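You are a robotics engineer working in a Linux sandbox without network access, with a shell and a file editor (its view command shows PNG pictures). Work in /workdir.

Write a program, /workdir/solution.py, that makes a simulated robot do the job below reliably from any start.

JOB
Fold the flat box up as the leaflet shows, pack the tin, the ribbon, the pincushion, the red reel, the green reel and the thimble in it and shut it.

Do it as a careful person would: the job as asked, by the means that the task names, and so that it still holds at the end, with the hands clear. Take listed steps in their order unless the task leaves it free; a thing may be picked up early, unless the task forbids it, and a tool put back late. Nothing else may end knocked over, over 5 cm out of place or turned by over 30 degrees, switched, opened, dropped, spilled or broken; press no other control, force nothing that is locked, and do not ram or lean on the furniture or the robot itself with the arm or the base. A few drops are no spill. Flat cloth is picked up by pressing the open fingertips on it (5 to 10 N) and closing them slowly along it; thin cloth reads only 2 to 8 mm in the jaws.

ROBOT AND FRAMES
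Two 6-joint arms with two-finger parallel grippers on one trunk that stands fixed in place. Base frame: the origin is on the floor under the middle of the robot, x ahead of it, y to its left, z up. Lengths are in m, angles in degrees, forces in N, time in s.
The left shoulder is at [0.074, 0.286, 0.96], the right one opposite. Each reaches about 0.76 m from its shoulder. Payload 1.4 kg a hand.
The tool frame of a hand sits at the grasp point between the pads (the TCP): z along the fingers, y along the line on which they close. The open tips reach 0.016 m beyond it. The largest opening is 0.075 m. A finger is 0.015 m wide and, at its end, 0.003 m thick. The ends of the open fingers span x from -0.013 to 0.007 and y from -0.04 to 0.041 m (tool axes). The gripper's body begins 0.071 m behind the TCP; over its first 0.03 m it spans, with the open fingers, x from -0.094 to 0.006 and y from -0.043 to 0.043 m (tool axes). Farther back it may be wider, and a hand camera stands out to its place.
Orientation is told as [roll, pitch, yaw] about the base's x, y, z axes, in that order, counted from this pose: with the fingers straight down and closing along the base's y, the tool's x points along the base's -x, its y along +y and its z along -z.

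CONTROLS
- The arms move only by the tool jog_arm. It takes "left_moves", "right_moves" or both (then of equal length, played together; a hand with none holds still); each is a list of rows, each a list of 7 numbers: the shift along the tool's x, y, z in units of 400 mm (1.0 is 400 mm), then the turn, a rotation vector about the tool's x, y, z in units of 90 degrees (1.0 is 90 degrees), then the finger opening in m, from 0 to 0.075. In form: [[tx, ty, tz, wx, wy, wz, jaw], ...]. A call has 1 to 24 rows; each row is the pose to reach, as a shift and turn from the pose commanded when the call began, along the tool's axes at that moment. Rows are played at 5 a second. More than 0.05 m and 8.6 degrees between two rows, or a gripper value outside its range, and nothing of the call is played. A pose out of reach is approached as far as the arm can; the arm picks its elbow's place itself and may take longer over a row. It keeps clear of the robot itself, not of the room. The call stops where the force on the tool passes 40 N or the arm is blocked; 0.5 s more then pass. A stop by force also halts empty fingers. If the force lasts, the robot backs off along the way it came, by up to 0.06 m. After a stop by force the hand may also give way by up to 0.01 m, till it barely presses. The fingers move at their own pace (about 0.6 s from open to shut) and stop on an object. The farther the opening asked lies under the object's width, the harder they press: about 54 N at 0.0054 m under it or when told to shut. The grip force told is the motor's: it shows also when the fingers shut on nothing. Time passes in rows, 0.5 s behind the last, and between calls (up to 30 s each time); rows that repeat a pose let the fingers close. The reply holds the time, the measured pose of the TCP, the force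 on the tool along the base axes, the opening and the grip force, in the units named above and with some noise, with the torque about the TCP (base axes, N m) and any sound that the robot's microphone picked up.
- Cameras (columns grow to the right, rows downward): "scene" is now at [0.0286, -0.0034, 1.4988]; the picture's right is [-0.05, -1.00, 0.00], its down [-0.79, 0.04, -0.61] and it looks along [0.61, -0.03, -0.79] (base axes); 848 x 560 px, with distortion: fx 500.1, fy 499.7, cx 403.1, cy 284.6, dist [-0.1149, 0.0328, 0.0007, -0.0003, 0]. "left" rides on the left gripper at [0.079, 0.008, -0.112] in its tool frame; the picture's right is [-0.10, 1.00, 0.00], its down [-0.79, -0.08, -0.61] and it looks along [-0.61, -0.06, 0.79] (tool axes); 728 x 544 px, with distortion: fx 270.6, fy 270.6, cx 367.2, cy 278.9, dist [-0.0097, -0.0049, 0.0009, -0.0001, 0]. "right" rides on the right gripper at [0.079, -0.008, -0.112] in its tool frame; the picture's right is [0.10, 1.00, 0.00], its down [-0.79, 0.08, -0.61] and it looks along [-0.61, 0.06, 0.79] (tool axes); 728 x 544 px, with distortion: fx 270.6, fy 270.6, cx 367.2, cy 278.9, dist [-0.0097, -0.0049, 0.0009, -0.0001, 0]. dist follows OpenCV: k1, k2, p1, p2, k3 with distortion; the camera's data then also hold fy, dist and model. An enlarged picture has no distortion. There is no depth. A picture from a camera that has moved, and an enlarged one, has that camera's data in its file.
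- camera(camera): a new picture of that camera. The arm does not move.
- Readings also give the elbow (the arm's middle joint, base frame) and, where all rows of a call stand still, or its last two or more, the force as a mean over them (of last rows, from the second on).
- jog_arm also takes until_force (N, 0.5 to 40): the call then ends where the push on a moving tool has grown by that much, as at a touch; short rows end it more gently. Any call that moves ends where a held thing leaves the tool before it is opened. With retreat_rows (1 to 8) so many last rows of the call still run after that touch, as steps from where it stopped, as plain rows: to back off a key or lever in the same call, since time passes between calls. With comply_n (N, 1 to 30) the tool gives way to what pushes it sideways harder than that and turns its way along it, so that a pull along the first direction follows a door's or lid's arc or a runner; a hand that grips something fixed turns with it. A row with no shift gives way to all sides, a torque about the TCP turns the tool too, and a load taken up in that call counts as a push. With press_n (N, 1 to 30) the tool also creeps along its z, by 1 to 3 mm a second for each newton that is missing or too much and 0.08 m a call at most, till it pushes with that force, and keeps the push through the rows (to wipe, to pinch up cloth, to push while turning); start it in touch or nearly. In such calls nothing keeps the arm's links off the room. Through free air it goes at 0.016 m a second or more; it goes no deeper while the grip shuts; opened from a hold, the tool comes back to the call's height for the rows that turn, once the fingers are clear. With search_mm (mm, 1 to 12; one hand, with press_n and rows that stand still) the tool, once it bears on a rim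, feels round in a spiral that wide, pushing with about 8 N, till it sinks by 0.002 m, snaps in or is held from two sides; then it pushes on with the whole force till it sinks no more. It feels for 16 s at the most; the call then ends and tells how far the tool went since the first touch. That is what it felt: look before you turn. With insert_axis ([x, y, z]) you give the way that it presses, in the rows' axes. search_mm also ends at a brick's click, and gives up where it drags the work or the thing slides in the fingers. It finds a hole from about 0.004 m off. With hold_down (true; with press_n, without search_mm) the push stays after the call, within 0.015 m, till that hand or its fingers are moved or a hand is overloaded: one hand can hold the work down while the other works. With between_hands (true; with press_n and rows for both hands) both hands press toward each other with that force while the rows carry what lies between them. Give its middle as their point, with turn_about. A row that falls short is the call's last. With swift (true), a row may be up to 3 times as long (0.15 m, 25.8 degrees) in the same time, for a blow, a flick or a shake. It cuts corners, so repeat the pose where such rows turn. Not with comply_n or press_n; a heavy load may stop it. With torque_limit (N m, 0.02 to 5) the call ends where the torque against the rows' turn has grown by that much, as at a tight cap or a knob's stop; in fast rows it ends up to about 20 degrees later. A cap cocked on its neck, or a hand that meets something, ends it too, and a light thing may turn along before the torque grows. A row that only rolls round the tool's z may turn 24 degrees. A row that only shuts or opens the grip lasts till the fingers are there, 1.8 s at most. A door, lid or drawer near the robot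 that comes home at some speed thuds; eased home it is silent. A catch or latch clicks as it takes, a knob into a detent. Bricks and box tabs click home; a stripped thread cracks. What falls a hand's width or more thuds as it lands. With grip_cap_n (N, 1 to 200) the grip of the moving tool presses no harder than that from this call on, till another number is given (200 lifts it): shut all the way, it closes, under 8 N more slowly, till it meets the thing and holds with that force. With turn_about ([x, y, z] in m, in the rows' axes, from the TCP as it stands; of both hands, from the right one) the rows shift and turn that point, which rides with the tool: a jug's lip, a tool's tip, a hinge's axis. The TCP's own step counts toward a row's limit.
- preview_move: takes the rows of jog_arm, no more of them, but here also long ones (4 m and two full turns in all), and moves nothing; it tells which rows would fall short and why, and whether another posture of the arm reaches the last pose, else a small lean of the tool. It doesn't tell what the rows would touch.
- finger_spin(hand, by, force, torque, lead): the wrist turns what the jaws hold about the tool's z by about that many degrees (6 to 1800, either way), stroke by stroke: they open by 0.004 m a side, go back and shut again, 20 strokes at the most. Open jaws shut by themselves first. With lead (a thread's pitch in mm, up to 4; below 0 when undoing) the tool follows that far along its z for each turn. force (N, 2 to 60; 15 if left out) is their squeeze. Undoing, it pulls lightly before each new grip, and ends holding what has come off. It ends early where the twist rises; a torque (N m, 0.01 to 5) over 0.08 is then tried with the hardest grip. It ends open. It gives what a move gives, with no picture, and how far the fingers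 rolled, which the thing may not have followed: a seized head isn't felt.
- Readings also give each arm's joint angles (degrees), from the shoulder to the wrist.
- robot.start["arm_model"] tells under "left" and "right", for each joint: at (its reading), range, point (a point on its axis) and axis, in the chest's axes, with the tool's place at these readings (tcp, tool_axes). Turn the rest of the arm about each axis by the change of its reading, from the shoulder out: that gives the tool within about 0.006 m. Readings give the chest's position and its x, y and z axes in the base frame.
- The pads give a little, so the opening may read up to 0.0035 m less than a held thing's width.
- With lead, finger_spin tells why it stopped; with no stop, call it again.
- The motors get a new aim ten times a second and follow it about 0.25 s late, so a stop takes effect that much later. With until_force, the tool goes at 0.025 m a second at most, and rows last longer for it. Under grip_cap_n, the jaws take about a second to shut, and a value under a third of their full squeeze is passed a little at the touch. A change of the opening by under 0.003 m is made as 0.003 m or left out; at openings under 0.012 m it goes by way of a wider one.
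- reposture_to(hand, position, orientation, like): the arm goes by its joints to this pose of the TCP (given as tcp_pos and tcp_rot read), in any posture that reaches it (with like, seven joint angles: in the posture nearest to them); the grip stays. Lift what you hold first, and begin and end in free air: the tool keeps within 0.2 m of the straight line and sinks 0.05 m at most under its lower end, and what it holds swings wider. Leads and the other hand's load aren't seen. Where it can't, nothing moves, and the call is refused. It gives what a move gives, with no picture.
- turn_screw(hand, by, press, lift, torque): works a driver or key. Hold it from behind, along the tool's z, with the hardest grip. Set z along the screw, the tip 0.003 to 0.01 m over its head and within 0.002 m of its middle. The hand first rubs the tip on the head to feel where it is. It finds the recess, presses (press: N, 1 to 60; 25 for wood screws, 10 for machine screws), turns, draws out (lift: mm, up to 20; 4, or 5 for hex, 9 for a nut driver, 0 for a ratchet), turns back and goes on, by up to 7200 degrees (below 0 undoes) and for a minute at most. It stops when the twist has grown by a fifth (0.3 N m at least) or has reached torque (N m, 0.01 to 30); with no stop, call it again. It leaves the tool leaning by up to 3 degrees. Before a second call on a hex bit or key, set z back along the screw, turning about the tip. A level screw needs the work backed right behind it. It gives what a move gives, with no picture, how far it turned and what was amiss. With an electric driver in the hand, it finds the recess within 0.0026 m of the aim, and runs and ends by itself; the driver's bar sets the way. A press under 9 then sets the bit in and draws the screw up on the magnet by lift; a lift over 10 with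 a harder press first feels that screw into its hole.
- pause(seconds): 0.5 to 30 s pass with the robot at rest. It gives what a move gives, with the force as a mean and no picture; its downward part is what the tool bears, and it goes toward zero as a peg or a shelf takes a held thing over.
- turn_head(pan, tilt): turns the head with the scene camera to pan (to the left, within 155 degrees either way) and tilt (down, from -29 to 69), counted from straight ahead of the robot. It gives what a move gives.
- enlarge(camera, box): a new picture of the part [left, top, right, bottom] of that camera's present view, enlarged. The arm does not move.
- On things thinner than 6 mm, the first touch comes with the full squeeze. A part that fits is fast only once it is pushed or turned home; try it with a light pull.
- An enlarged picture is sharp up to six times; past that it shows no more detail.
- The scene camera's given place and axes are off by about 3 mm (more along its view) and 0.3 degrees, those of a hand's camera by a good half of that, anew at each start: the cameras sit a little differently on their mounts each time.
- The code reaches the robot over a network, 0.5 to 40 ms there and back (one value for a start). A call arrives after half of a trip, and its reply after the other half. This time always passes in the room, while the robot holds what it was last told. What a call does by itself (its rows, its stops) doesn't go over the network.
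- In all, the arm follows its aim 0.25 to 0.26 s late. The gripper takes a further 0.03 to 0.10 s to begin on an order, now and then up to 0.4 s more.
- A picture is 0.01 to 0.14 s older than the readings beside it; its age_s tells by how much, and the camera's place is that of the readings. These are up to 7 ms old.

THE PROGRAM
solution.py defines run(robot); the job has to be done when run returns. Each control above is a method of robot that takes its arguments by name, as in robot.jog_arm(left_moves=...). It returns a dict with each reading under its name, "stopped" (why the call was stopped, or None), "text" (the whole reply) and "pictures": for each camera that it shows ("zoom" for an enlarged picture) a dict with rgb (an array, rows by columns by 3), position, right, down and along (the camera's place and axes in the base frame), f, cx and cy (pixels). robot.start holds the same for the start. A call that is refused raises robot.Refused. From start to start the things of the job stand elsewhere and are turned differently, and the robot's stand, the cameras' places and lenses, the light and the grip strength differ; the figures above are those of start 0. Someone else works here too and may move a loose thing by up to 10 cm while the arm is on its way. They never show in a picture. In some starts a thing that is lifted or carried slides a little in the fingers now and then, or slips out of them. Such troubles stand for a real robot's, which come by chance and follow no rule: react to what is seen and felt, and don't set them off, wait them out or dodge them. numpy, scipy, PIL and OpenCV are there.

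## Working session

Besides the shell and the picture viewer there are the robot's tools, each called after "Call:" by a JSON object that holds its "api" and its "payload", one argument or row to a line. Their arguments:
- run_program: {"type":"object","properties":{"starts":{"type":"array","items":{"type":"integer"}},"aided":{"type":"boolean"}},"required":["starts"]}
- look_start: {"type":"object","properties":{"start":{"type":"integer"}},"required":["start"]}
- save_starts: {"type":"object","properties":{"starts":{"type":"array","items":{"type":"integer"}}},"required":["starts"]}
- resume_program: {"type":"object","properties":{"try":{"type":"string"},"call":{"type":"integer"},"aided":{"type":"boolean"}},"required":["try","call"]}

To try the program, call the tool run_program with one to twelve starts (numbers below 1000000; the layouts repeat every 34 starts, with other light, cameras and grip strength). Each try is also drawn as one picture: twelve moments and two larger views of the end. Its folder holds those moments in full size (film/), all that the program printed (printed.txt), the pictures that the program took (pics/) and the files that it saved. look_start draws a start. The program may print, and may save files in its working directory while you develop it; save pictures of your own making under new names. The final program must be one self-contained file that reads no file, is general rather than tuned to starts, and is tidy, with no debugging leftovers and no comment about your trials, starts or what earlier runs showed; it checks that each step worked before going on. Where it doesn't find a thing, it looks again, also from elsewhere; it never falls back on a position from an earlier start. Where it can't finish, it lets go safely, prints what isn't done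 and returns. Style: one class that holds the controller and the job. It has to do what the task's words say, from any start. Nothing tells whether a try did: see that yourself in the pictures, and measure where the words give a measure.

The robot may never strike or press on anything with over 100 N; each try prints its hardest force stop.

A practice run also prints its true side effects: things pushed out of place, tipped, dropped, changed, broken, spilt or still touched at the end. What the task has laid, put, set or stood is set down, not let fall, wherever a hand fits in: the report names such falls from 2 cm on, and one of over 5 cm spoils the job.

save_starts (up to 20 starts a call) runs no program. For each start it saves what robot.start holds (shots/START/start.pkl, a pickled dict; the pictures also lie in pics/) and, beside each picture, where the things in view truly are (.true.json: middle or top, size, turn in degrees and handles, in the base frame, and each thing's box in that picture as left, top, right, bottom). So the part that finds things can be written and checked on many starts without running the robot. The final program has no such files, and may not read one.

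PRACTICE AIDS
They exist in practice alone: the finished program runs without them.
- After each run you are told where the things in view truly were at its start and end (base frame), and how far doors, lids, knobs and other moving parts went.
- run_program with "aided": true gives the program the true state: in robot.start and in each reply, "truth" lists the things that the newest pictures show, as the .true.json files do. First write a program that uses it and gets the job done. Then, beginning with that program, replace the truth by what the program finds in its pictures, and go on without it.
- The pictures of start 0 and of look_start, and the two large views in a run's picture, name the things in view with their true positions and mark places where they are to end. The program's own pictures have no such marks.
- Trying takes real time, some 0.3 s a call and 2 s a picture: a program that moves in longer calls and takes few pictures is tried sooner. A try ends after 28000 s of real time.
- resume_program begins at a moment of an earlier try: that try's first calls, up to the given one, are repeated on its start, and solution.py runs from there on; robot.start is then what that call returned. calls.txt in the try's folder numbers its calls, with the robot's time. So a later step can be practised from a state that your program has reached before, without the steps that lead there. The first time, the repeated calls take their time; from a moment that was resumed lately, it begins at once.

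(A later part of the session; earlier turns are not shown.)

```bash
cd /workdir && cat p2_arm.py
```

```text
class BoxPacker:
    """Controller, vision and job. Paths are given in the frame self.box: its origin is on the table
    under the middle of the box's base, x runs along the front wall and y toward the lid."""

    def __init__(self, robot):
        self.robot = robot
        self.state = dict(robot.start)
        self.spread = np.diag(DOUBT ** 2)
        self.adopt(GUESS.copy())
        self.chain, self.tints, self.sounds = {}, {}, []
        self.places, self.packed, self.crossed, self.held, self.latched = {}, {}, set(), None, False
        self.goal, self.sent, self.jaw = {}, {}, {}
        self.load, self.bias, self.lead, self.strain = {}, {}, {}, {}
        chest = pose(np.multiply(self.state['chest position'], 1000), np.transpose(self.state['chest axes']))
        for hand in HANDS:
            model = robot.start['arm_model'][hand]
            axes = np.array(model['axis'])[MOVING] @ chest[:3, :3].T
            end = Rotation.from_matrix(np.transpose(model['tool_axes'])).as_matrix()
            self.chain[hand] = dict(
                zero=np.radians(model['at'])[MOVING], limits=np.radians(model['range'])[MOVING].T,
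                points=apply(chest, np.array(model['point'])[MOVING] * 1000),
                axes=axes / np.linalg.norm(axes, axis=1)[:, None],
                tip=chest @ pose(np.multiply(model['tcp'], 1000), end) @ TIP)
            self.jaw[hand] = self.width(hand)
            self.trust(hand)

    # ---------------------------------------------------------------- readings and kinematics

    def call(self, name, **arguments):
        try:
            reply = getattr(self.robot, name)(**arguments)
        except self.robot.Refused as refusal:
            return {'stopped': f'{name} was refused: {refusal}', 'text': ''}
        self.state.update(reply)
        self.sounds.append(str(reply.get('heard')))
        return reply

    def width(self, hand):
        return self.state[hand + '_grip_width'] * 1000

    def forward(self, hand, joints):
        """The fingertip pose and its Jacobian at these joint angles."""
        chain, frame, points, axes = self.chain[hand], np.eye(4), [], []
        for point, axis, angle in zip(chain['points'], chain['axes'], joints - chain['zero']):
            points.append(apply(frame, point))
            axes.append(frame[:3, :3] @ axis)
            step = rotation(axis * angle)
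            frame = frame @ pose(point - step @ point, step)
        frame = frame @ chain['tip']
        return frame, np.vstack([np.cross(axes, frame[:3, 3] - points).T, np.transpose(axes)])

    def actual(self, hand, joints):
        """As forward, for joint readings and with what is known of the arm's errors."""
        frame, jacobian = self.forward(hand, joints + self.offset[hand])
        return self.stand[hand] @ frame, jacobian

    def solve(self, hand, target, joints, firm=200):
        """The readings nearest to joints that put the fingertips at target (base frame), within
        the joints' ranges, and the miss that remains; firm is the mm that a radian counts for."""
        low, high = self.chain[hand]['limits'] + np.radians([[2, 2, 10, 1, 5, 2], [-2, -2, -5, -1, -5, -2]])
        weights = np.array([1, 1, 1, firm, firm, firm])
        joints = np.clip(joints, low, high)
        for _ in range(40):
            frame, jacobian = self.actual(hand, joints)
            miss = weights * np.r_[target[:3, 3] - frame[:3, 3], rotation_vector(target[:3, :3] @ frame[:3, :3].T)]
            jacobian = jacobian * weights[:, None]
            for _ in range(2):
                step = np.linalg.solve(jacobian.T @ jacobian + 10 * np.eye(6), jacobian.T @ miss)
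                jacobian[:, ((joints <= low) & (step < 0)) | ((joints >= high) & (step > 0))] = 0
            if np.abs(step).max() < 2e-5:
                break
            joints = np.clip(joints + step * min(1, 0.4 / np.abs(step).max()), low, high)
        return joints, np.abs(miss).max()

    def posture(self, hand, target, firm=200):
        """As solve, from a plain elbow-up posture whose roll suits the target."""
        chain = self.chain[hand]
        away = target[:3, 3] - 200 * target[:3, 2] - chain['points'][0]
        heading = np.arctan2(away[1], away[0])
        joints = np.r_[heading * np.sign(chain['axes'][0][2]), np.radians([35, 85, 50, 90, 0])]
        camera = self.forward(hand, joints)[0][:3, :3].T @ target[:3, 0]
        joints[5] = -np.arctan2(camera[1], camera[0]) * np.sign(-chain['axes'][5] @ chain['tip'][:3, 2])
        return self.solve(hand, target, joints, firm=firm)

    def reaches(self, hand, *targets):
        return all(self.posture(hand, self.box @ target)[1] < 0.5 for target in targets)

    def joints(self, hand):
        """The joint readings, sharpened by the finer reading of the tool's pose."""
        axes = Rotation.from_euler('xyz', self.state[hand + '_tcp_rot'], degrees=True).as_matrix() @ DOWN
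        read = pose(np.multiply(self.state[hand + '_tcp_pos'], 1000), axes) @ TIP
        joints = np.radians(self.state[hand + '_joint angles'])[MOVING]
        frame, jacobian = self.forward(hand, joints)
        miss = np.r_[read[:3, 3] - frame[:3, 3], rotation_vector(axes @ frame[:3, :3].T)]
        weights = np.array([1, 1, 1, 200, 200, 200])
        jacobian = jacobian * weights[:, None]
        return joints + np.linalg.solve(jacobian.T @ jacobian + 1e3 * np.eye(6), jacobian.T @ (miss * weights))

    def where(self, hand):
        """The measured fingertip pose."""
        return inverse(self.box) @ self.actual(hand, self.joints(hand))[0]

    def aim(self, hand):
        """The fingertip pose last asked for."""
        return inverse(self.box) @ self.actual(hand, self.goal[hand])[0]

    def compliance(self, hand, direction):
        """How far the fingertips give for each newton along a direction."""
        levers = self.forward(hand, self.goal[hand])[1][:3].T @ self.box[:3, :3] @ direction
        return levers @ (levers / STIFFNESS)

    # ---------------------------------------------------------------- motion

    def restate(self, hand):
        """States the last command anew as an absolute pose, as rows only count from the one before."""
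        angles = Rotation.from_matrix(self.sent[hand][:3, :3] @ DOWN).as_euler('xyz', degrees=True)
        self.call('reposture_to', hand=hand, position=(self.sent[hand][:3, 3] / 1000).tolist(),
                  orientation=angles.tolist(), like=self.state[hand + '_joint angles'])

    def relax(self, hand):
        """Makes the command equal to where the arm stands."""
        self.goal[hand] = np.radians(self.state[hand + '_joint angles'])[MOVING]
        self.sent[hand] = self.forward(hand, self.goal[hand])[0] @ inverse(TIP)
        for store in (self.load, self.bias, self.lead, self.strain):
            store[hand] = np.zeros(6)
        self.restate(hand)

    def commands(self, hand, joints, load):
        """The tool pose to send so that the soft joints come to rest at joints while exerting load."""
        strain = self.forward(hand, joints)[1].T @ load / STIFFNESS + self.bias[hand]
        strain *= min(1, MOST_STRAIN / max(np.abs(strain).max(), 1e-9))
        change = 10 * (joints - self.goal[hand]) + strain - self.strain[hand]
        self.lead[hand] = np.clip(self.lead[hand] + np.clip(change, -0.025, 0.025), -FRICTION, FRICTION)
        self.goal[hand], self.strain[hand], self.load[hand] = joints, strain, load
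        low, high = self.chain[hand]['limits'] + np.radians([[0.5, 0.5, 4, 0.3, 1, 0.5], [-0.5, -0.5, -1, -0.3, -1, -0.5]])
        return self.forward(hand, np.clip(joints + strain + self.lead[hand], low, high))[0] @ inverse(TIP)

    def play(self, plans, **options):
        """Plays, for one hand or both, rows of (joints, opening, load in the base frame)."""
        rows = {hand: [] for hand in plans}
        last = {hand: self.sent[hand] for hand in plans}
        for i in range(max(map(len, plans.values()))):
            now = {hand: plan[min(i, len(plan) - 1)] for hand, plan in plans.items()}
            targets = {hand: self.commands(hand, joints, load) for hand, (joints, _, load) in now.items()}
            count = max(stages(last[hand], targets[hand], 48, 8.3) for hand in plans)
            for hand in plans:
                self.jaw[hand] = float(np.clip(now[hand][1], 0, OPEN))
                rows[hand] += [(blend(last[hand], targets[hand], (k + 1) / count), self.jaw[hand]) for k in range(count)]
            last = targets
        for first in range(0, len(rows[hand]), 24):
            moves = {}
            for hand in plans:
                part = rows[hand][first:first + 24]
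                steps = [inverse(self.sent[hand]) @ target for target, _ in part]
                moves[hand + '_moves'] = [
                    np.r_[step[:3, 3] / 400, rotation_vector(step[:3, :3]) / (np.pi / 2), jaw / 1000].tolist()
                    for step, (_, jaw) in zip(steps, part)]
                self.sent[hand] = part[-1][0]
            preview, due = self.call('preview_move', **moves)['text'], self.state['clock'] + 0.2 * len(part)
            stopped = preview if 'fall short' in preview else self.call('jog_arm', **moves, **options)['stopped']
            if not stopped and self.state['clock'] < due:
                stopped = 'the move ended early'
            if stopped:
                for hand in plans:
                    self.relax(hand)
                raise (Slipped if 'left the tool' in stopped else Failed)(f'the arm was stopped: {stopped}')

    def plan(self, hand, keys, pace=16, slack=8):
        """Rows along straight lines through the keys, which may be missed by slack."""
        joints, jaw, load = self.goal[hand], self.jaw[hand], self.load[hand]
        start, rows = self.box @ self.aim(hand), []
        for target, next_jaw, next_load, least in keys:
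            target = self.box @ target
            next_jaw = jaw if next_jaw is None else next_jaw
            next_load = (next_load.reshape(2, 3) @ self.box[:3, :3].T).ravel()
            count = max(least, stages(start, target, pace, pace / 4))
            for share in np.linspace(0, 1, count + 1)[1:]:
                joints, miss = self.solve(hand, blend(start, target, share), joints)
                if miss > slack:
                    raise Failed(f'the {hand} hand cannot reach {target[:3, 3].round()}')
                rows.append((joints, jaw + share * (next_jaw - jaw), load + share * (next_load - load)))
            start, jaw, load = target, next_jaw, next_load
        return rows

    def move(self, hand, *keys, pace=16, rest=1, slack=8):
        rows = self.plan(hand, keys, pace, slack)
        self.play({hand: rows + rows[-1:] * rest})

    def together(self, left, right, rest=2):
        """Moves both hands through their keys, which lie so close that each takes the rows it asks for."""
        plans = {hand: self.plan(hand, keys, 48) for hand, keys in zip(HANDS, (left, right))}
        self.play({hand: rows + rows[-1:] * rest for hand, rows in plans.items()})

    def correct(self, hand, gain=0.8):
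        """Adds what the arm lags behind its aim to the commands that follow."""
        most = np.radians([3, 4, 4, 12, 12, 8])
        self.bias[hand] = np.clip(self.bias[hand] + gain * (self.goal[hand] - self.joints(hand)), -most, most)

    def settle(self, hand, tolerance=1.5):
        """Brings the fingertips, in free air, to their aim."""
        for gain in (0.9, 0.6, 0.6):
            if np.linalg.norm((self.where(hand) - self.aim(hand))[:3, 3]) < tolerance:
                return
            self.correct(hand, gain)
            self.play({hand: [(self.goal[hand], self.jaw[hand], self.load[hand])] * 3})

    def track(self, hand, keys, stride):
        """Moves through the keys against a load that is only roughly known."""
        for first in range(0, len(keys), stride):
            self.move(hand, *keys[first:first + stride])
            self.correct(hand)

    def grip(self, hand, jaw, cap=200):
        """Sets the opening with the hand at rest and tells the width that results."""
        for _ in range(3):
            with suppress(Slipped):     # closing fingers may touch something and lose it again
                self.play({hand: [(self.goal[hand], jaw, self.load[hand])] * 3}, grip_cap_n=cap)
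                break
        return self.width(hand)

    def unload(self, hand):
        """Eases off all force."""
        bias, load = self.bias[hand], self.load[hand]
        if bias.any() or load.any():
            jacobian = self.forward(hand, self.goal[hand])[1]
            self.load[hand] = load + np.linalg.lstsq(jacobian.T, bias * STIFFNESS, rcond=1e-5)[0]
            self.bias[hand] = np.zeros(6)
            self.move(hand, key(self.aim(hand), rows=3), rest=0)

    def over(self, target, z):
        """The pose that much higher, and clear of the trunk."""
        return inverse(self.box) @ off_trunk(self.box @ shift(z=z) @ target)

    def rise(self, hand, z):
        self.move(hand, *[key(self.over(self.aim(hand), z * share)) for share in (0.3, 0.65, 1)], slack=25)

    def descend(self, hand, target, jaw, height=110):
        """Travels to above the target, takes a glance at the box and comes down."""
        above = [self.over(target, z) for z in np.linspace(max(0, height - 25 - target[2, 3]), 0, 4)]
        self.travel(hand, above[0], jaw, height, 25)
        self.glance(hand)
        if self.posture(hand, self.box @ target)[1] > 8:
            raise Failed(f'the {hand} hand cannot reach the box')
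        self.move(hand, *map(key, above[1:-1]), key(target), pace=26, rest=2, slack=30)

    def travel(self, hand, target, jaw=None, height=110, slack=8):
        """Goes up to the height, over, and down to the target, which may be missed by slack."""
        self.unload(hand)
        start, target = self.box @ self.aim(hand), self.box @ target
        final, miss = self.posture(hand, target)
        if miss > slack:
            raise Failed(f'the {hand} hand cannot reach {target[:3, 3].round()}')
        ceiling = max(self.box[2, 3] + height, min(start[2, 3], target[2, 3]))
        columns = []
        for frame, joints in ((start, self.goal[hand]), (target, final)):
            rise = max(0, ceiling - frame[2, 3])
            columns.append([joints])
            for z in np.linspace(0, rise, int(np.ceil(rise / 25)) + 1)[1:]:
                columns[-1].append(self.solve(hand, off_trunk(shift(z=z) @ frame), columns[-1][-1], firm=30)[0])
        first, last = columns[0][-1], columns[1][-1]
        ends = [self.actual(hand, joints)[0] for joints in (first, last)]
        count = max(stages(*ends, 36, 360), int(np.degrees(np.abs(last - first).max()) / 6) + 1)
        over = []
        for share in np.linspace(0, 1, count + 1)[1:-1]:
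            joints = first + share * (last - first)
            frame = self.actual(hand, joints)[0]
            frame[2, 3] = ends[0][2, 3] + share * (ends[1][2, 3] - ends[0][2, 3])
            over.append(self.solve(hand, off_trunk(frame), joints, firm=30)[0])
        jaw = self.jaw[hand] if jaw is None else jaw
        rows = [(joints, self.jaw[hand], np.zeros(6)) for joints in columns[0]]
        rows += [(joints, jaw, np.zeros(6)) for joints in over + columns[1][:0:-1]]
        if len(columns[1]) > 1:
            self.play({hand: rows + rows[-1:]})
            self.verify(hand)
            rows = []
        self.play({hand: rows + [(final, jaw, np.zeros(6))] * 3})

    def verify(self, hand):
        """Makes sure that a hand in free air is about where it was sent."""
        for _ in range(2):
            if np.linalg.norm((self.where(hand) - self.aim(hand))[:3, 3]) < 16:
                return
            self.restate(hand)
        raise Failed(f'the {hand} hand fell short')

    def park(self, hand, height=110):
        self.travel(hand, inverse(self.box) @ PARK[hand], None, height, 60)

    def look_from(self, hand, viewpoint):
        """Takes the open hand to about this pose of the base frame."""
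        self.travel(hand, inverse(self.box) @ viewpoint, OPEN, slack=60)
```

```bash
cd /workdir && cat p3_see.py
```

```text
    # ---------------------------------------------------------------- seeing the box

    def adopt(self, belief):
        self.belief = belief
        self.offset = {hand: np.radians(belief[OFFSETS[hand]]) for hand in HANDS}
        self.stand = {hand: small(belief[STANDS[hand]]) for hand in HANDS}
        self.box = shift(*belief[PLACE][:3]) @ turn(Z, belief[PLACE][3])
        self.angles = dict(zip(CREASES, belief[ANGLES]))

    def trust(self, hand):
        """Takes into account that an arm's errors leave its fingertips within some millimetres of their reading
        when they point straight down ahead of the shoulder."""
        frame, jacobian = self.forward(hand, np.radians([0, 35, 85, 50, 90, 0]))
        rows = np.zeros((3, len(self.belief)))
        rows[:, OFFSETS[hand]] = np.radians(jacobian[:3])
        rows[:, STANDS[hand]] = np.c_[np.eye(3), np.radians(np.cross(frame[:3, 3], np.eye(3)))]
        gain = self.spread @ rows.T @ np.linalg.inv(rows @ self.spread @ rows.T + 2.2 ** 2 * np.eye(3))
        self.spread -= gain @ rows @ self.spread
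        self.adopt(self.belief - gain @ rows @ self.belief)

    def expect(self, angles, doubt):
        """Puts new guesses in the place of these creases' estimates."""
        for name, angle in angles.items():
            index = ANGLES.start + CREASES.index(name)
            self.belief[index] = angle
            self.spread[index] = self.spread[:, index] = 0
            self.spread[index, index] = doubt ** 2
        self.adopt(self.belief)

    def view(self, camera, picture):
        read = pose(np.multiply(picture['position'], 1000),
                    Rotation.from_matrix(np.c_[picture['right'], picture['down'], picture['along']]).as_matrix())
        view = SimpleNamespace(camera=camera, wobble=np.zeros(6), rgb=picture['rgb'],
                               lens=np.array(picture.get('dist', np.zeros(5))),
                               focal=np.array([picture['f'], picture.get('fy', picture['f'])]),
                               centre=np.array([picture['cx'], picture['cy']]))
        view.joints = self.joints(camera) if camera in HANDS else None
        view.carrier = self.forward(camera, view.joints)[0] if camera in HANDS else pose(read[:3, 3])
        view.mount = inverse(view.carrier) @ read
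        if camera not in self.tints:
            self.tints[camera] = table_tint(view.rgb)
        view.tint, view.evidence, view.contrast = colours(view.rgb, self.tints[camera])
        if camera in HANDS:
            for corners in hand_hulls(self.width(camera)):
                outline = cv2.convexHull(pixels(view, apply(inverse(view.mount), corners)).astype(np.int32))
                cv2.fillConvexPoly(view.evidence, outline, 0)
        return view

    def look(self, camera):
        return self.view(camera, self.call('camera', camera=camera)['pictures'][camera])

    def close_up(self, corner, opposite):
        """An enlarged picture of the space between two points of the base frame."""
        points = np.array(np.meshgrid(*zip(corner, opposite))).reshape(3, -1).T
        at = self.seen_at(self.overview, points)
        box = np.clip([at.min(0), at.max(0)], 0, self.overview.rgb.shape[1::-1]).ravel()
        return self.view(SCENE, self.call('enlarge', camera=SCENE, box=box.tolist())['pictures']['zoom'])

    def eye(self, view):
        """The camera's true pose in the base frame, the pose of what carries it, and that one's Jacobian."""
        carrier, jacobian = view.carrier, None
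        if view.camera in HANDS:
            carrier, jacobian = self.actual(view.camera, view.joints)
        return carrier @ small(view.wobble) @ view.mount @ small(self.belief[MOUNTS[view.camera]]), carrier, jacobian

    def panels(self, **angles):
        return {name: self.box @ frame for name, frame in folded({**self.angles, **angles}).items()}

    def seen_at(self, view, points):
        """Where points of the base frame lie in the picture."""
        return pixels(view, apply(inverse(self.eye(view)[0]), points))

    def search(self, view, reach, turns):
        """Finds the box within reach and these turns of where it was, by its shape as seen on the table."""
        eye, step, half = self.eye(view)[0][:3, 3], 3, 110
        seen = sample(view.evidence, self.seen_at(view, apply(self.box, grid(ZERO, half * step + reach, step))))
        shape = covered(self.panels(), eye, apply(self.box, grid(ZERO, half * step, step)).reshape(-1, 3) - eye)
        shape = shape.reshape(2 * half + 1, -1).astype(np.float32)
        found = []
        for angle in turns:
            turned = cv2.warpAffine(shape, cv2.getRotationMatrix2D((half, half), -float(angle), 1), shape.shape)
            _, score, _, corner = cv2.minMaxLoc(cv2.matchTemplate(seen, turned, cv2.TM_CCORR))
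            found.append((score / shape.sum(), angle, np.subtract(corner, reach // step) * step))
        score, angle, offset = max(found, key=lambda entry: entry[0])
        if score < 0.2:
            raise Failed('the box is not in the picture')
        yaw = (self.belief[PLACE][3] + angle + 180) % 360 - 180
        self.belief[PLACE] = *apply(self.box, np.r_[offset, 0]), yaw
        self.adopt(self.belief)

    def scan(self, views, name, angles):
        """Tries a crease at these angles and takes the one that explains the pictures best."""
        scores, moving = np.zeros(len(angles)), carried(name)
        trials = [self.panels(**{name: angle}) for angle in angles]
        for view in views:
            eye = self.eye(view)[0]
            rows, columns = 3 * np.array(np.nonzero(view.evidence[::3, ::3]))
            flat = cv2.undistortPoints(((np.c_[columns, rows] - view.centre) / view.focal)[:, None], np.eye(3), view.lens)
            rays = np.c_[flat[:, 0], np.ones(len(rows))] @ eye[:3, :3].T
            swept = pixels(view, np.vstack([apply(inverse(eye) @ frames[other], SLABS[other][0])
                                            for frames in trials for other in moving]))
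            near = np.all((np.c_[columns, rows] > swept.min(0)) & (np.c_[columns, rows] < swept.max(0)), axis=1)
            near[near] = ~covered({other: frame for other, frame in trials[0].items() if other not in moving},
                                  eye[:3, 3], rays[near])
            rays, evidence = rays[near], view.evidence[rows[near], columns[near]]
            scores += [evidence[covered({other: frames[other] for other in moving}, eye[:3, 3], rays)].sum()
                       for frames in trials]
        best = angles[np.argmax(scores - 0.15 * np.abs(angles - self.angles[name]))]
        self.expect({name: best}, 10)

    def edges(self, view, span):
        """How far the box's outline against the table lies from where it is expected, at many points, and
        how that changes with the estimates and with the picture's wobble."""
        eye, carrier, jacobian = self.eye(view)
        frames, origin = self.panels(), eye[:3, 3]
        points = np.vstack([apply(frames[name], SLABS[name][0]) for name in PANELS])
        normals = np.cross(np.vstack([SLABS[name][1] @ frames[name][:3, :3].T for name in PANELS]), points - origin)
        normals /= np.linalg.norm(normals, axis=1)[:, None]
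        ahead, behind = [covered(frames, origin, points + side * normals - origin) for side in (0.3, -0.3)]
        normals[ahead] *= -1
        keep = (ahead != behind) & ~covered(frames, origin, points + 5 * normals - origin)
        points, normals, owners = points[keep], normals[keep], OWNERS[keep]
        steps = np.arange(-span - 3, span + 3.1, 0.5)
        size = np.linalg.norm(points - origin, axis=1) / view.focal[0]
        at = pixels(view, apply(inverse(eye), points[:, None] + (size[:, None] * steps)[..., None] * normals[:, None]))
        contrast, evidence = sample(view.contrast, at), sample(view.evidence, at)
        strength = (contrast[:, 4:-8] - contrast[:, 8:-4]) * np.exp(-0.5 * (steps[6:-6] / span) ** 2 * (span > 5))
        strength *= (np.maximum(evidence[:, :-12], evidence[:, 3:-9]) > 0.5) & (evidence[:, 12:] < -0.5)
        keep = strength.max(1) > 0
        misses = (steps[6:-6][strength.argmax(1)] * size)[keep]
        points, normals, owners = points[keep], normals[keep], owners[keep]

        def levers(frame):
            return np.c_[normals @ frame[:3, :3], np.radians(np.cross(points - frame[:3, 3], normals) @ frame[:3, :3])]
        rows = np.zeros((len(points), len(self.belief)))
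        rows[:, MOUNTS[view.camera]] = -levers(eye)
        if view.camera in HANDS:
            rows[:, OFFSETS[view.camera]] = -levers(pose(carrier[:3, 3])) @ np.vstack([np.radians(jacobian[:3]), jacobian[3:]])
            rows[:, STANDS[view.camera]] = -levers(pose())
        rows[:, PLACE] = levers(pose(self.box[:3, 3]))[:, [0, 1, 2, 5]]
        for index, name in enumerate(CREASES, ANGLES.start):
            _, point, out, _ = PANELS[name]
            lever = levers(frames[name] @ shift(*point + Z * CARD / 2))[:, 3:] @ np.cross(out, Z)
            rows[:, index] = lever * np.isin(owners, carried(name))
        view.debug = at[:, len(steps) // 2], keep, misses  # DEV
        return misses, rows, -levers(carrier)

    def fit(self, views, spans=(24, 14, 8, 4, 4)):
        """Updates all estimates from the pictures. Tells how many points of the outline agree with each."""
        count = len(self.belief)
        known = block_diag(np.linalg.inv(self.spread), np.diag(np.tile(WOBBLE, len(views)) ** -2))
        first, moved = self.belief.copy(), np.zeros(len(known))
        for view in views:
            view.wobble = np.zeros(6)
        for span in spans:
            misses, rows, wobbles = zip(*[self.edges(view, span) for view in views])
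            rows, all_misses = np.c_[np.vstack(rows), block_diag(*wobbles)], np.concatenate(misses)
            step = np.zeros(len(known))
            for width in np.geomspace(span, span / 5, 8):
                weighted = rows.T * (0.7 / (1 + ((all_misses - rows @ step) / width) ** 2) ** 2 * (4 / span) ** 2)
                information = known + weighted @ rows
                step = np.linalg.solve(information, weighted @ all_misses - known @ moved)
            moved += step
            self.adopt(first + moved[:count])
            for view, wobble in zip(views, moved[count:].reshape(-1, 6)):
                view.wobble = wobble
        self.spread = np.linalg.inv(information)[:count, :count]
        return [int((np.abs(miss) < 1.5).sum()) for miss in misses]

    def conflicts(self, view):
        """At how many points the picture shows the table where card should be."""
        eye, points = self.eye(view)[0][:3, 3], []
        for name, frame in self.panels().items():
            inner = apply(frame, interior(name))
            points.append(inner[np.abs((inner - eye) @ frame[:3, 2]) > 0.4 * np.linalg.norm(inner - eye, axis=1)])
        table = cv2.erode((view.evidence < -0.8).astype(np.uint8), np.ones((5, 5)))
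        return int(sample(table, self.seen_at(view, np.vstack(points))[None]).sum())

    def loosen(self, length, degrees):
        """Allows for the box having shifted and its creases having moved."""
        self.spread[PLACE, PLACE] += np.diag([length, length, 0, length / 3]) ** 2
        self.spread[ANGLES, ANGLES] += np.diag([degrees if angle > 5 else degrees / 4 for angle in self.angles.values()]) ** 2

    def survey(self, hands, ranges):
        """Measures where the box is and how its creases stand, from the head and these hands; the named
        creases may lie anywhere in their ranges."""
        middle = apply(self.box, (0, 50, 0))
        views = [self.close_up(middle - (250, 330, 0), middle + (250, 330, 60))] + [self.look(hand) for hand in hands]
        self.search(views[0], 120, np.arange(-33, 34, 3))
        self.loosen(10, 4)
        spread = self.spread.copy()
        for _ in range(2 if ranges else 1):
            self.spread = spread.copy()
            for name, (low, high) in ranges.items():
                self.scan(views, name, np.arange(low, high, 3))
            agreeing = sum(self.fit(views))
        if agreeing < 60:
            raise Failed('the box does not look as it should')
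        return views

    def glance(self, hand):
        """Checks and refines the box's place from a hand that is about to touch it."""
        view = self.look(hand)
        if self.conflicts(view) > 20:
            raise Failed('the box is not where it was')
        self.loosen(2, 1)
        self.fit([view], (8, 4, 4))

    # ---------------------------------------------------------------- seeing the table and the things

    def measure_table(self):
        """Finds the table's free top, its near edge and the foot of the leaflet's stand."""
        self.cells = grid(np.array([500, 100, TABLE]), 450, 5)
        eye = self.eye(self.overview)[0][:3, 3]
        top = sample(self.overview.evidence, self.seen_at(self.overview, self.cells)) < -0.5
        top |= covered(self.panels(), eye, self.cells.reshape(-1, 3) - eye).reshape(top.shape)
        top = cv2.morphologyEx(np.pad(top, 12).astype(np.uint8), cv2.MORPH_CLOSE, np.ones((17, 17)))[12:-12, 12:-12]
        x, y = self.cells[0, :, 0], self.cells[:, 0, 1]
        self.edge = np.percentile(x[top[(y > -80) & (y < 400)].argmax(1)], 80) + 8
        beyond = (top[(y > 60) & (y < 480)] == 0) & (x > self.edge + 200) | (x == x[-1])
        self.leaflet = np.percentile(x[beyond.argmax(1)], 3)
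        self.room = cv2.distanceTransform(top * (x > self.edge).astype(np.uint8), cv2.DIST_L2, 5) * 5
        self.easel = self.cells[(self.room == 0) & (np.abs(x - self.leaflet - 75) < 80) & (y[:, None] > -20)][::3]

    def space(self, points):
        """How far points of the base frame are from the rim of the table's free top."""
        column, row = np.clip(np.rint((points - self.cells[0, 0])[..., :2] / 5), 0, len(self.room) - 1).astype(int).T
        return self.room[row, column]

    def spot(self, view, name, centre, reach):
        """Where the thing stands within reach of centre, or None."""
        item, step = THINGS[name], 1.5
        points = grid(np.r_[centre[:2], self.box[2, 3] + item.middle], reach + 50, step)
        at = self.seen_at(view, points)
        tint, light = sample(view.tint, at), sample(view.rgb, at).max(2)
        ground = sample(view.evidence, at) < -0.5
        own = np.all((tint > item.tints[0]) & (tint < item.tints[1]), axis=2) & (light > 20)
        if name == 'thimble':
            own &= light > 0.45 * np.median(light[ground] if ground.any() else light)
        own = cv2.morphologyEx(own.astype(np.uint8), cv2.MORPH_OPEN, np.ones((3, 3)))
        _, labels, stats, _ = cv2.connectedComponentsWithStats(cv2.morphologyEx(own, cv2.MORPH_CLOSE, np.ones((3, 3))))
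        found = []
        for label in np.flatnonzero(stats[1:, cv2.CC_STAT_AREA] * step ** 2 > item.shown ** 2) + 1:
            hull = cv2.convexHull(cv2.findNonZero((labels == label).astype(np.uint8)))
            moments = cv2.moments(hull)
            place = points[0, 0] + np.array([moments['m10'], moments['m01'], 0]) * step / moments['m00']
            slant = unit(place - self.eye(view)[0][:3, 3])
            expected = item.shown * (np.pi * item.shown - 4 * (item.height - item.middle) * np.hypot(*slant[:2]) / slant[2])
            filled = cv2.fillConvexPoly(np.zeros_like(own), hull, 1)
            around = cv2.dilate(filled, np.ones((15, 15))) > cv2.dilate(filled, np.ones((7, 7)))
            size = filled.sum() * step ** 2 / expected
            score = min(size, 1 / size) * min(1, 1.3 * own[filled > 0].mean())
            if name == 'thimble':
                score *= ground[around].mean() * min(1, 0.5 * filled.sum() / cv2.minEnclosingCircle(hull)[1] ** 2)
            if score > 0.25 and np.abs(place - centre)[:2].max() < reach and self.space(place) > 0:
                found.append((score, place - Z * item.middle))
        return max(found, key=lambda entry: entry[0])[1] if found else None
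```

```bash
cd /workdir && cat p5_pack.py dev.py mk.py fin.py
```

```text
    # ---------------------------------------------------------------- the things

    def find_things(self):
        """Looks for the things not yet packed from the head, and for those it misses also from the right hand."""
        self.park(RIGHT)
        view, middle = self.close_up((190, -330, TABLE), (830, 200, TABLE + 30)), np.array([510, -70, TABLE])
        found = {name: self.spot(view, name, middle, 330) for name in THINGS if name not in self.packed}
        for lookout in LOOKOUTS:
            if all(place is not None for place in found.values()):
                break
            self.look_from(RIGHT, lookout)
            view = self.look(RIGHT)
            found = {name: self.spot(view, name, middle + 70 * Y, 420) if place is None else place
                     for name, place in found.items()}
        self.places = {name: place for name, place in found.items() if place is not None}

    def others(self, name):
        """All things but this one, each with its place in the base frame."""
        places = {**self.places, **{other: apply(self.box, place) for other, place in self.packed.items()}}
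        return [(THINGS[other], place) for other, place in places.items() if other != name]

    def in_tray(self, point):
        return np.all(np.abs(apply(inverse(self.box), point)[:2]) < (SIDE - 5, BACK - 8))

    def clearance(self, target, jaw, name):
        """How far the right hand at this pose of the base frame stays from the box, the table, the trunk,
        the leaflet and all things but the named one."""
        balls = hand_balls(jaw)
        centres, radii = apply(target, balls[:, :3]), balls[:, 3]
        card = np.vstack([apply(frame, SLABS[other][0]) for other, frame in self.panels().items()])
        gaps = [np.linalg.norm(centres[:, None] - card, axis=2).min(1), np.where(balls[:, 2] < -30, centres[:, 2] - TABLE, 99)]
        gaps.append(np.linalg.norm(np.maximum(centres[:, ::2] - TRUNK, 0), axis=1) - 22 * (balls[:, 0] <= 0))
        feet = centres - np.outer(centres[:, 2] - TABLE, (0.25, 0, 1))
        gaps.append(np.linalg.norm(feet[:, None] - self.easel, axis=2).min(1, initial=99) - 10 * (balls[:, 2] < -60))
        for item, place in self.others(name):
            x, y, z = (centres - place).T
            gaps.append(np.hypot(np.maximum(np.hypot(x, y) - item.radius, 0), np.maximum(z - item.height, 0)))
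        return (np.min(gaps, axis=0) - radii).min()

    def approach(self, name, place, slants):
        """How the right hand best gets round the thing at this place: its pose (base frame), opening and slant."""
        item, options = THINGS[name], []
        away = (place - self.chain[RIGHT]['points'][0])[:2]
        radial = np.degrees(np.arctan2(away[1], away[0]))
        for lean, short in slants:
            tip = place + Z * max(item.grasp, ramp(lean, 45, 0, 50, 8, 55, 17, 58, 26))
            for heading in radial + np.arange(-120, 121, 10) if tip[2] - place[2] < item.height - 2 else ():
                target = slanted(tip - short * level(heading), heading, lean)
                poses = [target, off_trunk(shift(z=50) @ target), *[off_trunk(target @ shift(z=z)) for z in (-50, -25)]]
                if all(self.posture(RIGHT, frame)[1] < 3 for frame in poses[:2]):
                    for jaw in (min(OPEN, 2 * item.radius + 30), 2 * item.radius + 16):
                        room = min(self.clearance(frame, jaw, name) for frame in poses)
                        cost = 2 * short + abs(heading - radial) / 40 + abs(lean - 30) / 4 - jaw / 5
                        options.append((min(room, 10) + min(room, 3) * 3 - cost, SimpleNamespace(
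                            pose=target, jaw=jaw, slant=(lean, 0), ahead=level(heading), short=short, room=room)))
        if not options:
            raise Failed(f'the {name} is out of reach')
        return max(options, key=lambda option: option[0])[1]

    def side_error(self, name, way):
        """How far beside its place the thing stands, as seen from the hand that is about to take it."""
        view, place = self.look(RIGHT), self.places[name]
        seen = self.spot(view, name, place, 130)
        if seen is None:
            return ZERO
        eye = self.eye(view)[0][:3, 3]
        error = (eye + (seen - eye) * ((place - eye) @ way.ahead) / ((seen - eye) @ way.ahead) - place) * (1, 1, 0)
        if np.linalg.norm(error) > 16 or way.slant[0] <= 40 and abs((seen - place) @ way.ahead) > 26:
            raise Failed(f'the {name} has been moved')
        return error

    def pick(self, name, count):
        """Takes the thing up; tells the fingers' slant and their height on it."""
        if name not in self.places:
            raise Failed(f'the {name} is not to be seen')
        place, item = self.places[name], THINGS[name]
        way = self.approach(name, place, SLANTS)
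        self.travel(RIGHT, self.over(inverse(self.box) @ way.pose @ shift(z=-50), 0), way.jaw, 80)
        beyond = ramp(way.slant[0], 20, 1, 40, 4, 50, 12) + (0, 0, 7, -6)[count % 4]     # leaning fingers hold behind their tips
        error = self.side_error(name, way) + way.ahead * beyond
        for short in range(-way.short, 40):
            target = inverse(self.box) @ shift(*error - short * way.ahead) @ way.pose
            if self.reaches(RIGHT, target):
                break
        self.move(RIGHT, *[key(self.over(target @ shift(z=z), 0), rows=2) for z in (-50, -25)], key(target, rows=4), rest=4)
        self.settle(RIGHT, 4)
        width = self.grip(RIGHT, 0, 18)
        self.show('picked', RIGHT)  # DEV
        if not (2 * item.radius - 5 - max(0, way.short + short - beyond / 2) if count < 3 else item.radius) < width < 2 * item.radius + 6:
            raise Failed(f'the fingers hold {width:.0f} mm instead of the {name}')
        grip = self.where(RIGHT)
        self.held = name, self.box @ grip
        self.rise(RIGHT, 68 if self.in_tray(place) else 40)
        return way.slant, grip[2, 3]

    def set_down(self, name, target):
        """Lowers the held thing to the pose, lets go and backs out."""
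        self.move(RIGHT, key(shift(z=6) @ target, rows=5), key(target, force=-2.5 * Z, rows=4), rest=3)
        self.show('set', RIGHT)  # DEV
        width = self.width(RIGHT)
        if width < THINGS[name].radius:
            raise Slipped(f'the {name} has slipped')
        self.held = None
        self.move(RIGHT, key(target, rows=2))
        self.grip(RIGHT, width + 8)
        self.move(RIGHT, key(self.over(self.aim(RIGHT) @ shift(z=-25), 8)))
        self.rise(RIGHT, 40)

    def put_back(self):
        """Returns a thing that is still held to where it was taken."""
        (name, origin), self.held = self.held, None
        if self.grip(RIGHT, 0, 18) > THINGS[name].radius:
            self.travel(RIGHT, shift(z=35) @ inverse(self.box) @ origin, height=75)
            self.set_down(name, inverse(self.box) @ origin)

    def free_place(self, name, cells, near, enough):
        """Of these points of the base frame, the one nearest to near that is far enough from the other things."""
        if not len(cells):
            raise Failed(f'there is no room for the {name}')
        gaps = np.min([np.linalg.norm((cells - place)[:, :2], axis=1) - item.radius - THINGS[name].radius
                       for item, place in self.others(name)] + [np.full(len(cells), enough)], axis=0)
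        return np.r_[cells[(gaps * 12 - np.linalg.norm(cells - near, axis=1)).argmax(), :2], self.box[2, 3]]

    def shift_thing(self, name, slant, height, allowed):
        """Sets the held thing down at a free place of the table where the right hand works with ease."""
        cells = self.cells[self.room > 45]
        distance = np.linalg.norm((cells - self.chain[RIGHT]['points'][0])[:, :2], axis=1)
        place = self.free_place(name, cells[(cells[:, 0] > 300) & (distance < ramp(slant[0], 0, 450, 30, 590)) & allowed(cells)], self.places[name], 50)
        target = inverse(self.box) @ self.approach(name, place, [slant]).pose
        target[2, 3] = height
        self.travel(RIGHT, shift(z=40) @ target, height=0)
        self.set_down(name, target)

    def clear_of_work(self, points, margin=0):
        """Whether things at these points are out of the way of the blank and of the hands that fold it."""
        x, y = points[..., 0], points[..., 1]
        goal = shift(self.far, self.tray_y, self.box[2, 3])
        card = np.vstack([apply(blend(self.box, goal, share), SLABS[name][0][::8]) for name in PANELS for share in (0, 0.3, 0.6, 1)])
        beside = y + margin < np.where((x > self.far - 190 - margin) & (x < self.near + 170 + margin), self.lid_y - 146, 0)
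        return beside & (np.linalg.norm(points[..., None, :] - card, axis=-1).min(-1) > 42 + margin)

    def make_room(self):
        def in_the_way():
            return [name for name, place in self.places.items() if not self.clear_of_work(place)]

        def action(count):
            name = min(in_the_way(), key=lambda name: self.places[name][0])
            tries[name] += 1
            self.shift_thing(name, *self.pick(name, tries[name]), lambda points: self.clear_of_work(points, 18))
        tries = dict.fromkeys(THINGS, -1)
        self.find_things()
        self.attempt('making room', lambda: not in_the_way(), action, self.find_things, 12)

    def slot(self, name):
        """The thing's place in the box, or the nearest one that the others leave free."""
        item, cells = THINGS[name], grid(ZERO, 60, 2).reshape(-1, 3)
        cells = cells[np.all(np.abs(cells[:, :2] - (0, 4)) <= np.subtract((66, 50), item.radius), axis=1)]
        return apply(inverse(self.box), self.free_place(name, apply(self.box, cells), apply(self.box, item.slot), 5))

    def stow(self, name, count):
        """Puts the thing in its slot; one that the hand only just reaches is first brought nearer."""
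        slot, fallen = self.slot(name), name in self.places and self.in_tray(self.places[name])
        if fallen and (count > 3 or self.approach(name, self.places[name], SLANTS).room < -4):
            self.packed[name] = apply(inverse(self.box), self.places[name])
            return
        slant, height = self.pick(name, count)
        target = slanted(slot + Z * (height + CARD * (not fallen)), THINGS[name].heading, slant[0] if fallen else min(slant[0], 30))
        if fallen:
            self.travel(RIGHT, shift(z=36) @ target, height=height + 68)
        elif slant in SLANTS[:2]:
            self.travel(RIGHT, shift(y=-150 - slot[1], z=38) @ target, height=0)
            self.glance(RIGHT)
            self.crossed.add(name)
            self.move(RIGHT, *[key(shift(y=y, z=z) @ target) for y, z in ((-120 - slot[1], 68), (0, 66), (0, 36))], rest=3)
        else:
            return self.shift_thing(name, slant, height, lambda points: points[:, 1] < self.lid_y - 150)
        self.settle(RIGHT, 3)
        self.set_down(name, target)
        self.packed[name] = slot

    def pack(self):
        def action(count):
            self.bring(self.middle, self.lid_y, 2.5)
            self.stow(name, count)

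        def check():
            self.park(RIGHT)
            self.survey((), {})
            self.find_things()
            for fallen in self.crossed - set(self.places) - set(self.packed):
                self.packed[fallen] = THINGS[fallen].slot
        self.bring(self.middle, self.lid_y)
        self.park(LEFT)
        check()
        for name in THINGS:
            self.attempt(f'packing the {name}', lambda: name in self.packed, action, check, 8)

    # ---------------------------------------------------------------- the job

    def steps(self):
        ears = [(across, lengthwise) for lengthwise in (1, -1) for across in (-1, 1)]
        return [('finding the blank', self.get_bearings), ('making room', self.make_room),
                ('placing the blank', lambda: self.bring(self.far, self.tray_y)),
                ('the far side', lambda: self.fold_side(1)), ('the near side', lambda: self.fold_side(-1)),
                ('the ears', lambda: [self.fold_ear(*ear) for ear in ears]), ('the front wall', self.fold_front),
                ('the far wing', lambda: self.fold_wing(1)), ('the near wing', lambda: self.fold_wing(-1)),
                ('the flap', self.fold_flap), ('the back wall', self.fold_back),
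                ('packing', self.pack), ('shutting', self.shut)]

    def work(self):
        """Does the steps in their order, and ends with both hands clear whatever came of them."""
        steps = self.steps()
        try:
            while steps:
                steps[0][1]()
                del steps[0]
        except Failed as trouble:
            print(f'{trouble}. Not done: {", ".join(name for name, _ in steps)}.')
            self.let_go()
        for hand in HANDS:
            try:
                self.park(hand, 170)
            except Failed as trouble:
                print(f'parking: {trouble}')
        if not steps:
            print('The box is folded, packed and shut.')


def run(robot):
    BoxPacker(robot).work()


import pickle, base64, time, zlib, builtins, traceback, copy
np.set_printoptions(precision=1, suppress=True, linewidth=200, legacy='1.25')
TRACE=[];OUT=[]
def say(*a): OUT.append(' '.join(map(str,a)))
def print(*a): say('!!',*[str(x)[:160] for x in a])
NAMES={'right side':'far side','left side':'near side','back wall':'back','front wall':'front','wall top':'top','inner wall':'inner','lid':'lid','lid flap':'flap','right lid wing':'far wing','left lid wing':'near wing'}
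NAMES.update({f'{a} {e} ear':f'{b} {e} ear' for a,b in(('right','far'),('left','near')) for e in('back','front')})
def short(n): return ''.join(w[0] for w in n.split()) if ' ' in n else n[:3]
def conv(b,S):
    if len(b)==len(DOUBT): return b.copy(),S.copy()
    i=np.r_[18:30,0:18,42:len(DOUBT)];B=np.zeros(len(DOUBT));B[i]=b;C=np.eye(len(DOUBT))*1e-4;C[np.ix_(i,i)]=S;return B,C
class Dev(BoxPacker):
    def __init__(s, robot):
        s.log=[];s.ckpt={};s.count=0;s.truth={};s.tally=[]
        if SAVED:
            s.__dict__.update(pickle.loads(zlib.decompress(base64.b64decode(SAVED))));s.robot=robot;s.state.update(robot.start);s.tally=[]
            b,s.spread=conv(s.belief,s.spread);s.adopt(b)
        else:
            BoxPacker.__init__(s, robot)
    def call(s, name, **k):
        t0=s.state['clock'];r=BoxPacker.call(s, name, **k);s.count+=1
        if name=='jog_arm' and not r.get('stopped') and 0<s.state['clock']-t0<len(k.get('left_moves') or k['right_moves'])*.2+.3: OUT.append('   SHORT %d %s'%(s.count,r['text'][:700].replace('\n',' | ')))
        if r.get('heard'): say('   heard',r['heard'],s.count)
        if r.get('stopped'): say('   stopped',r['stopped'],s.count)
        if name in('jog_arm','pause') and 'left' in s.goal and 'right' in s.goal:
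            TRACE.append('%d %s '%(s.count,name[0])+' '.join(s.hand(h)+' q'+str(np.degrees(s.joints(h)).round().astype(int)).replace('  ',' ') for h in HANDS if h+'_moves' in k)+(' STOP' if r['stopped'] else ''))
        if r.get('pictures') and name in('camera','enlarge'):
            s.truth.update({t['name'].replace('flat box ',''):dict(t,count=s.count) for t in r.get('truth') or []})
            s.log.append(dict(pic={a:b for a,b in list(r['pictures'].values())[0].items() if a!='rgb'},cam=k['camera'],truth=r.get('truth'),count=s.count,belief=s.belief.copy(),spread=s.spread.copy(),tints=dict(s.tints),state={a:b for a,b in s.state.items() if a not in('pictures','truth','text','arm_model')}))
        return r
    def restate(s,h):
        if 'left' in s.goal and 'right' in s.goal: say('   restate',s.hand(h))
        BoxPacker.restate(s,h)
    def mark(s, name):
        d={k:v for k,v in s.__dict__.items() if k not in('robot','log','ckpt')};d['state']={a:b for a,b in s.state.items() if a not in('pictures','truth','text')};d['sounds']=[]
        if 'overview' in d: o=d['overview']=copy.copy(s.overview);o.tint=o.evidence=o.contrast=o.debug=None;o.rgb=0*o.rgb
        s.ckpt[name]=(s.count,zlib.compress(pickle.dumps(d)));say('#',name,s.count,'t%.0f'%s.state['clock']);s.step=name
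    def true(s,since): return {NAMES[n]:t['now'] for n,t in s.truth.items() if 'now' in t and t['count']>since}
    def off(s,since):
        t=s.truth.get('flat box')
        return np.r_[apply(inverse(s.box),np.multiply(t['centre'],1000)),(t['yaw']-s.belief[PLACE][3]+180)%360-180,t['tilt']] if t and t['count']>since else None
    def hand(s,h):
        return '%s(%.0f,%.0f,%.1f) e(%.0f,%.0f,%.0f) w%.1f f(%.0f,%.0f,%.0f)'%(h[0],*s.where(h)[:3,3],*(s.where(h)-s.aim(h))[:3,3],s.width(h),*s.state[h+'_contact_force'])
    def show(s, tag, cam=LEFT):
        n=s.count
        if cam and SHOW: s.call('camera',camera=cam)
        o=s.off(n);say('  ',s.count,tag,*[s.hand(h) for h in([cam] if cam else HANDS)],*['%s=%.0f'%(short(k),v) for k,v in s.true(n).items() if abs(v-s.angles[k])>4],'' if o is None else 'box(%.0f,%.0f,%.0f y%.0f t%.0f)'%tuple(o))
    def survey(s,hands,ranges):
        n=s.count;v=BoxPacker.survey(s,hands,ranges);s.log[-1]['survey']=(len(v),ranges);T=s.true(n);o=s.off(n)
        bad=[k for k in T if abs(T[k]-s.angles[k])>12]
        say(' ',s.count,'S (%.0f,%.0f,%.1f)'%tuple(s.belief[PLACE][[0,1,3]]),'' if o is None else 'off(%.0f,%.0f,%.0f y%.1f)'%tuple(o[:4]),*['%s=%.0f/%.0f%s'%(short(k),a,T.get(k,np.nan),'??'*(k in bad)) for k,a in s.angles.items() if k in ranges or abs(a-T.get(k,a))>4],'c',[s.conflicts(x) for x in v])
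        if bad: s.tally.append('?'+','.join(map(short,bad)))
        if HELP:
            for k in bad: s.expect({k:T[k]},3)
        return v
    def glance(s,hand):
        n=s.count;b=s.belief[PLACE].copy();w=s.where(hand)[:3,3];BoxPacker.glance(s,hand);o=s.off(n);s.log[-1]['glance']=1
        say(' ',s.count,'g',hand[0],s.where(hand)[:3,3]-w,'' if o is None else 'off(%.0f,%.0f,%.0f y%.1f)'%tuple(o[:4]))
    def find_things(s):
        n=s.count;BoxPacker.find_things(s)
        say(' ',s.count,'things',*['%s%s'%(k[:3],None if k not in s.places else s.places[k][:2].round().astype(int) if k not in s.truth else (s.places[k]-np.multiply(s.truth[k]['centre'],1000))[:2].round().astype(int)) for k in THINGS if k not in s.packed],*['in:%s%s'%(k[:3],(turn(Z,-s.truth['flat box']['yaw'])[:3,:3]@np.subtract(s.truth[k]['centre'],s.truth['flat box']['centre'])*1000).round().astype(int)) for k in list(s.packed)[-1:] if k in s.truth and 'flat box' in s.truth])
    def approach(s,name,place,slants):
        w=BoxPacker.approach(s,name,place,slants);say('   way',name,place[:2].round(),w.slant,w.short,'jaw',w.jaw,'room %.0f'%w.room,'head %.0f'%np.degrees(np.arctan2(w.ahead[1],w.ahead[0])));return w
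    def spot(s,view,name,centre,reach):
        p=BoxPacker.spot(s,view,name,centre,reach)
        if reach==130: say('   seen',None if p is None else (p-centre)[:2])
        return p
    def attempt(s,task,done,action,check,tries=5):
        def act(c):
            say(' >',task,c,s.count)
            if c>(task.startswith('plac') or task.endswith(('side','wing','flap'))): s.tally.append(short(task.split(' the ')[-1])+str(c))
            if c>=MOST+4*task.startswith(('plac','mak')): raise KeyboardInterrupt(task)
            action(c)
        BoxPacker.attempt(s,task,done,act,check,tries)
    def get_bearings(s):
        BoxPacker.get_bearings(s);say('  edge %.0f leaflet %.0f far %.0f near %.0f'%(s.edge,s.leaflet,s.far,s.near),s.belief[12:30],s.off(0))
KEYS='bear room place far near ears front fw nw flap back pack shut'.split()
def run(robot):
    d=Dev(robot);t=time.time();end='done'
    try:
        go=START is None
        for name,step in (STEPS(d) if STEPS else zip(KEYS,[b for a,b in d.steps()])):
            go=go or name==START
            if go:
                d.mark(name)
                if name==STOP: break
                step()
        else: d.mark('end');[d.park(h,170) for h in HANDS];d.call('pause',seconds=30);d.show('late',SCENE and RIGHT)
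    except (Failed,KeyboardInterrupt) as e: end='FAILED '+str(e)[:120];say(end)
    except Exception: end=traceback.format_exc()[-700:];say(end)
    finally:
        open('dev.txt','w').write('\n'.join(OUT)+'\n');pickle.dump(TRACE,open('trace.pkl','wb'));pickle.dump(d.log,open('log.pkl','wb'));pickle.dump(d.ckpt,open('ckpt.pkl','wb'))
    builtins.print(d.step,end,*d.tally,'|',sum(o.startswith('!!') for o in OUT),'troubles, %d calls %.0f s'%(d.count,time.time()-t))
STEPS=None
# mk.py [run[:start] step [startstep]] [stop=name] [exp=file] [help=0] [show=0] [most=n]: builds solution.py; with run+step it embeds that checkpoint
import sys,glob,pickle,base64
a=[x for x in sys.argv[1:] if '=' not in x];o=dict(x.split('=') for x in sys.argv[1:] if '=' in x);saved=start=None
if a:
    r,_,n=a[0].partition(':');d=sorted(glob.glob(f'runs/{int(r):03d}_start{n or "*"}'))[0]
    n,b=pickle.load(open(d+'/ckpt.pkl','rb'))[a[1]];saved=base64.b64encode(b).decode();start=a[2] if len(a)>2 else a[1];print('resume',d[5:],n)
src=''.join(open(f).read() for f in('p1_head.py','p1b_pic.py','p2_arm.py','p3_see.py','p4_job.py','p5_pack.py','dev.py')+((o['exp']+'.py',) if 'exp' in o else ()))
open('solution.py','w').write(src+f'\nSAVED={saved!r}\nSTART={start!r}\nSTOP={o.get("stop")!r}\nHELP={o.get("help",1)}\nSHOW={o.get("show",1)}\nMOST={o.get("most",99)}\n')
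# builds the final solution.py
src=''.join(open(f).read() for f in('p1_head.py','p1b_pic.py','p2_arm.py','p3_see.py','p4_job.py','p5_pack.py'))
src=''.join(l for l in src.splitlines(True) if not l.rstrip().endswith('# DEV'))
import re
src=re.sub(r'\n{4,}','\n\n\n',src)
open('solution.py','w').write(src);compile(src,'s','exec');print(len(src.splitlines()),'lines')
```

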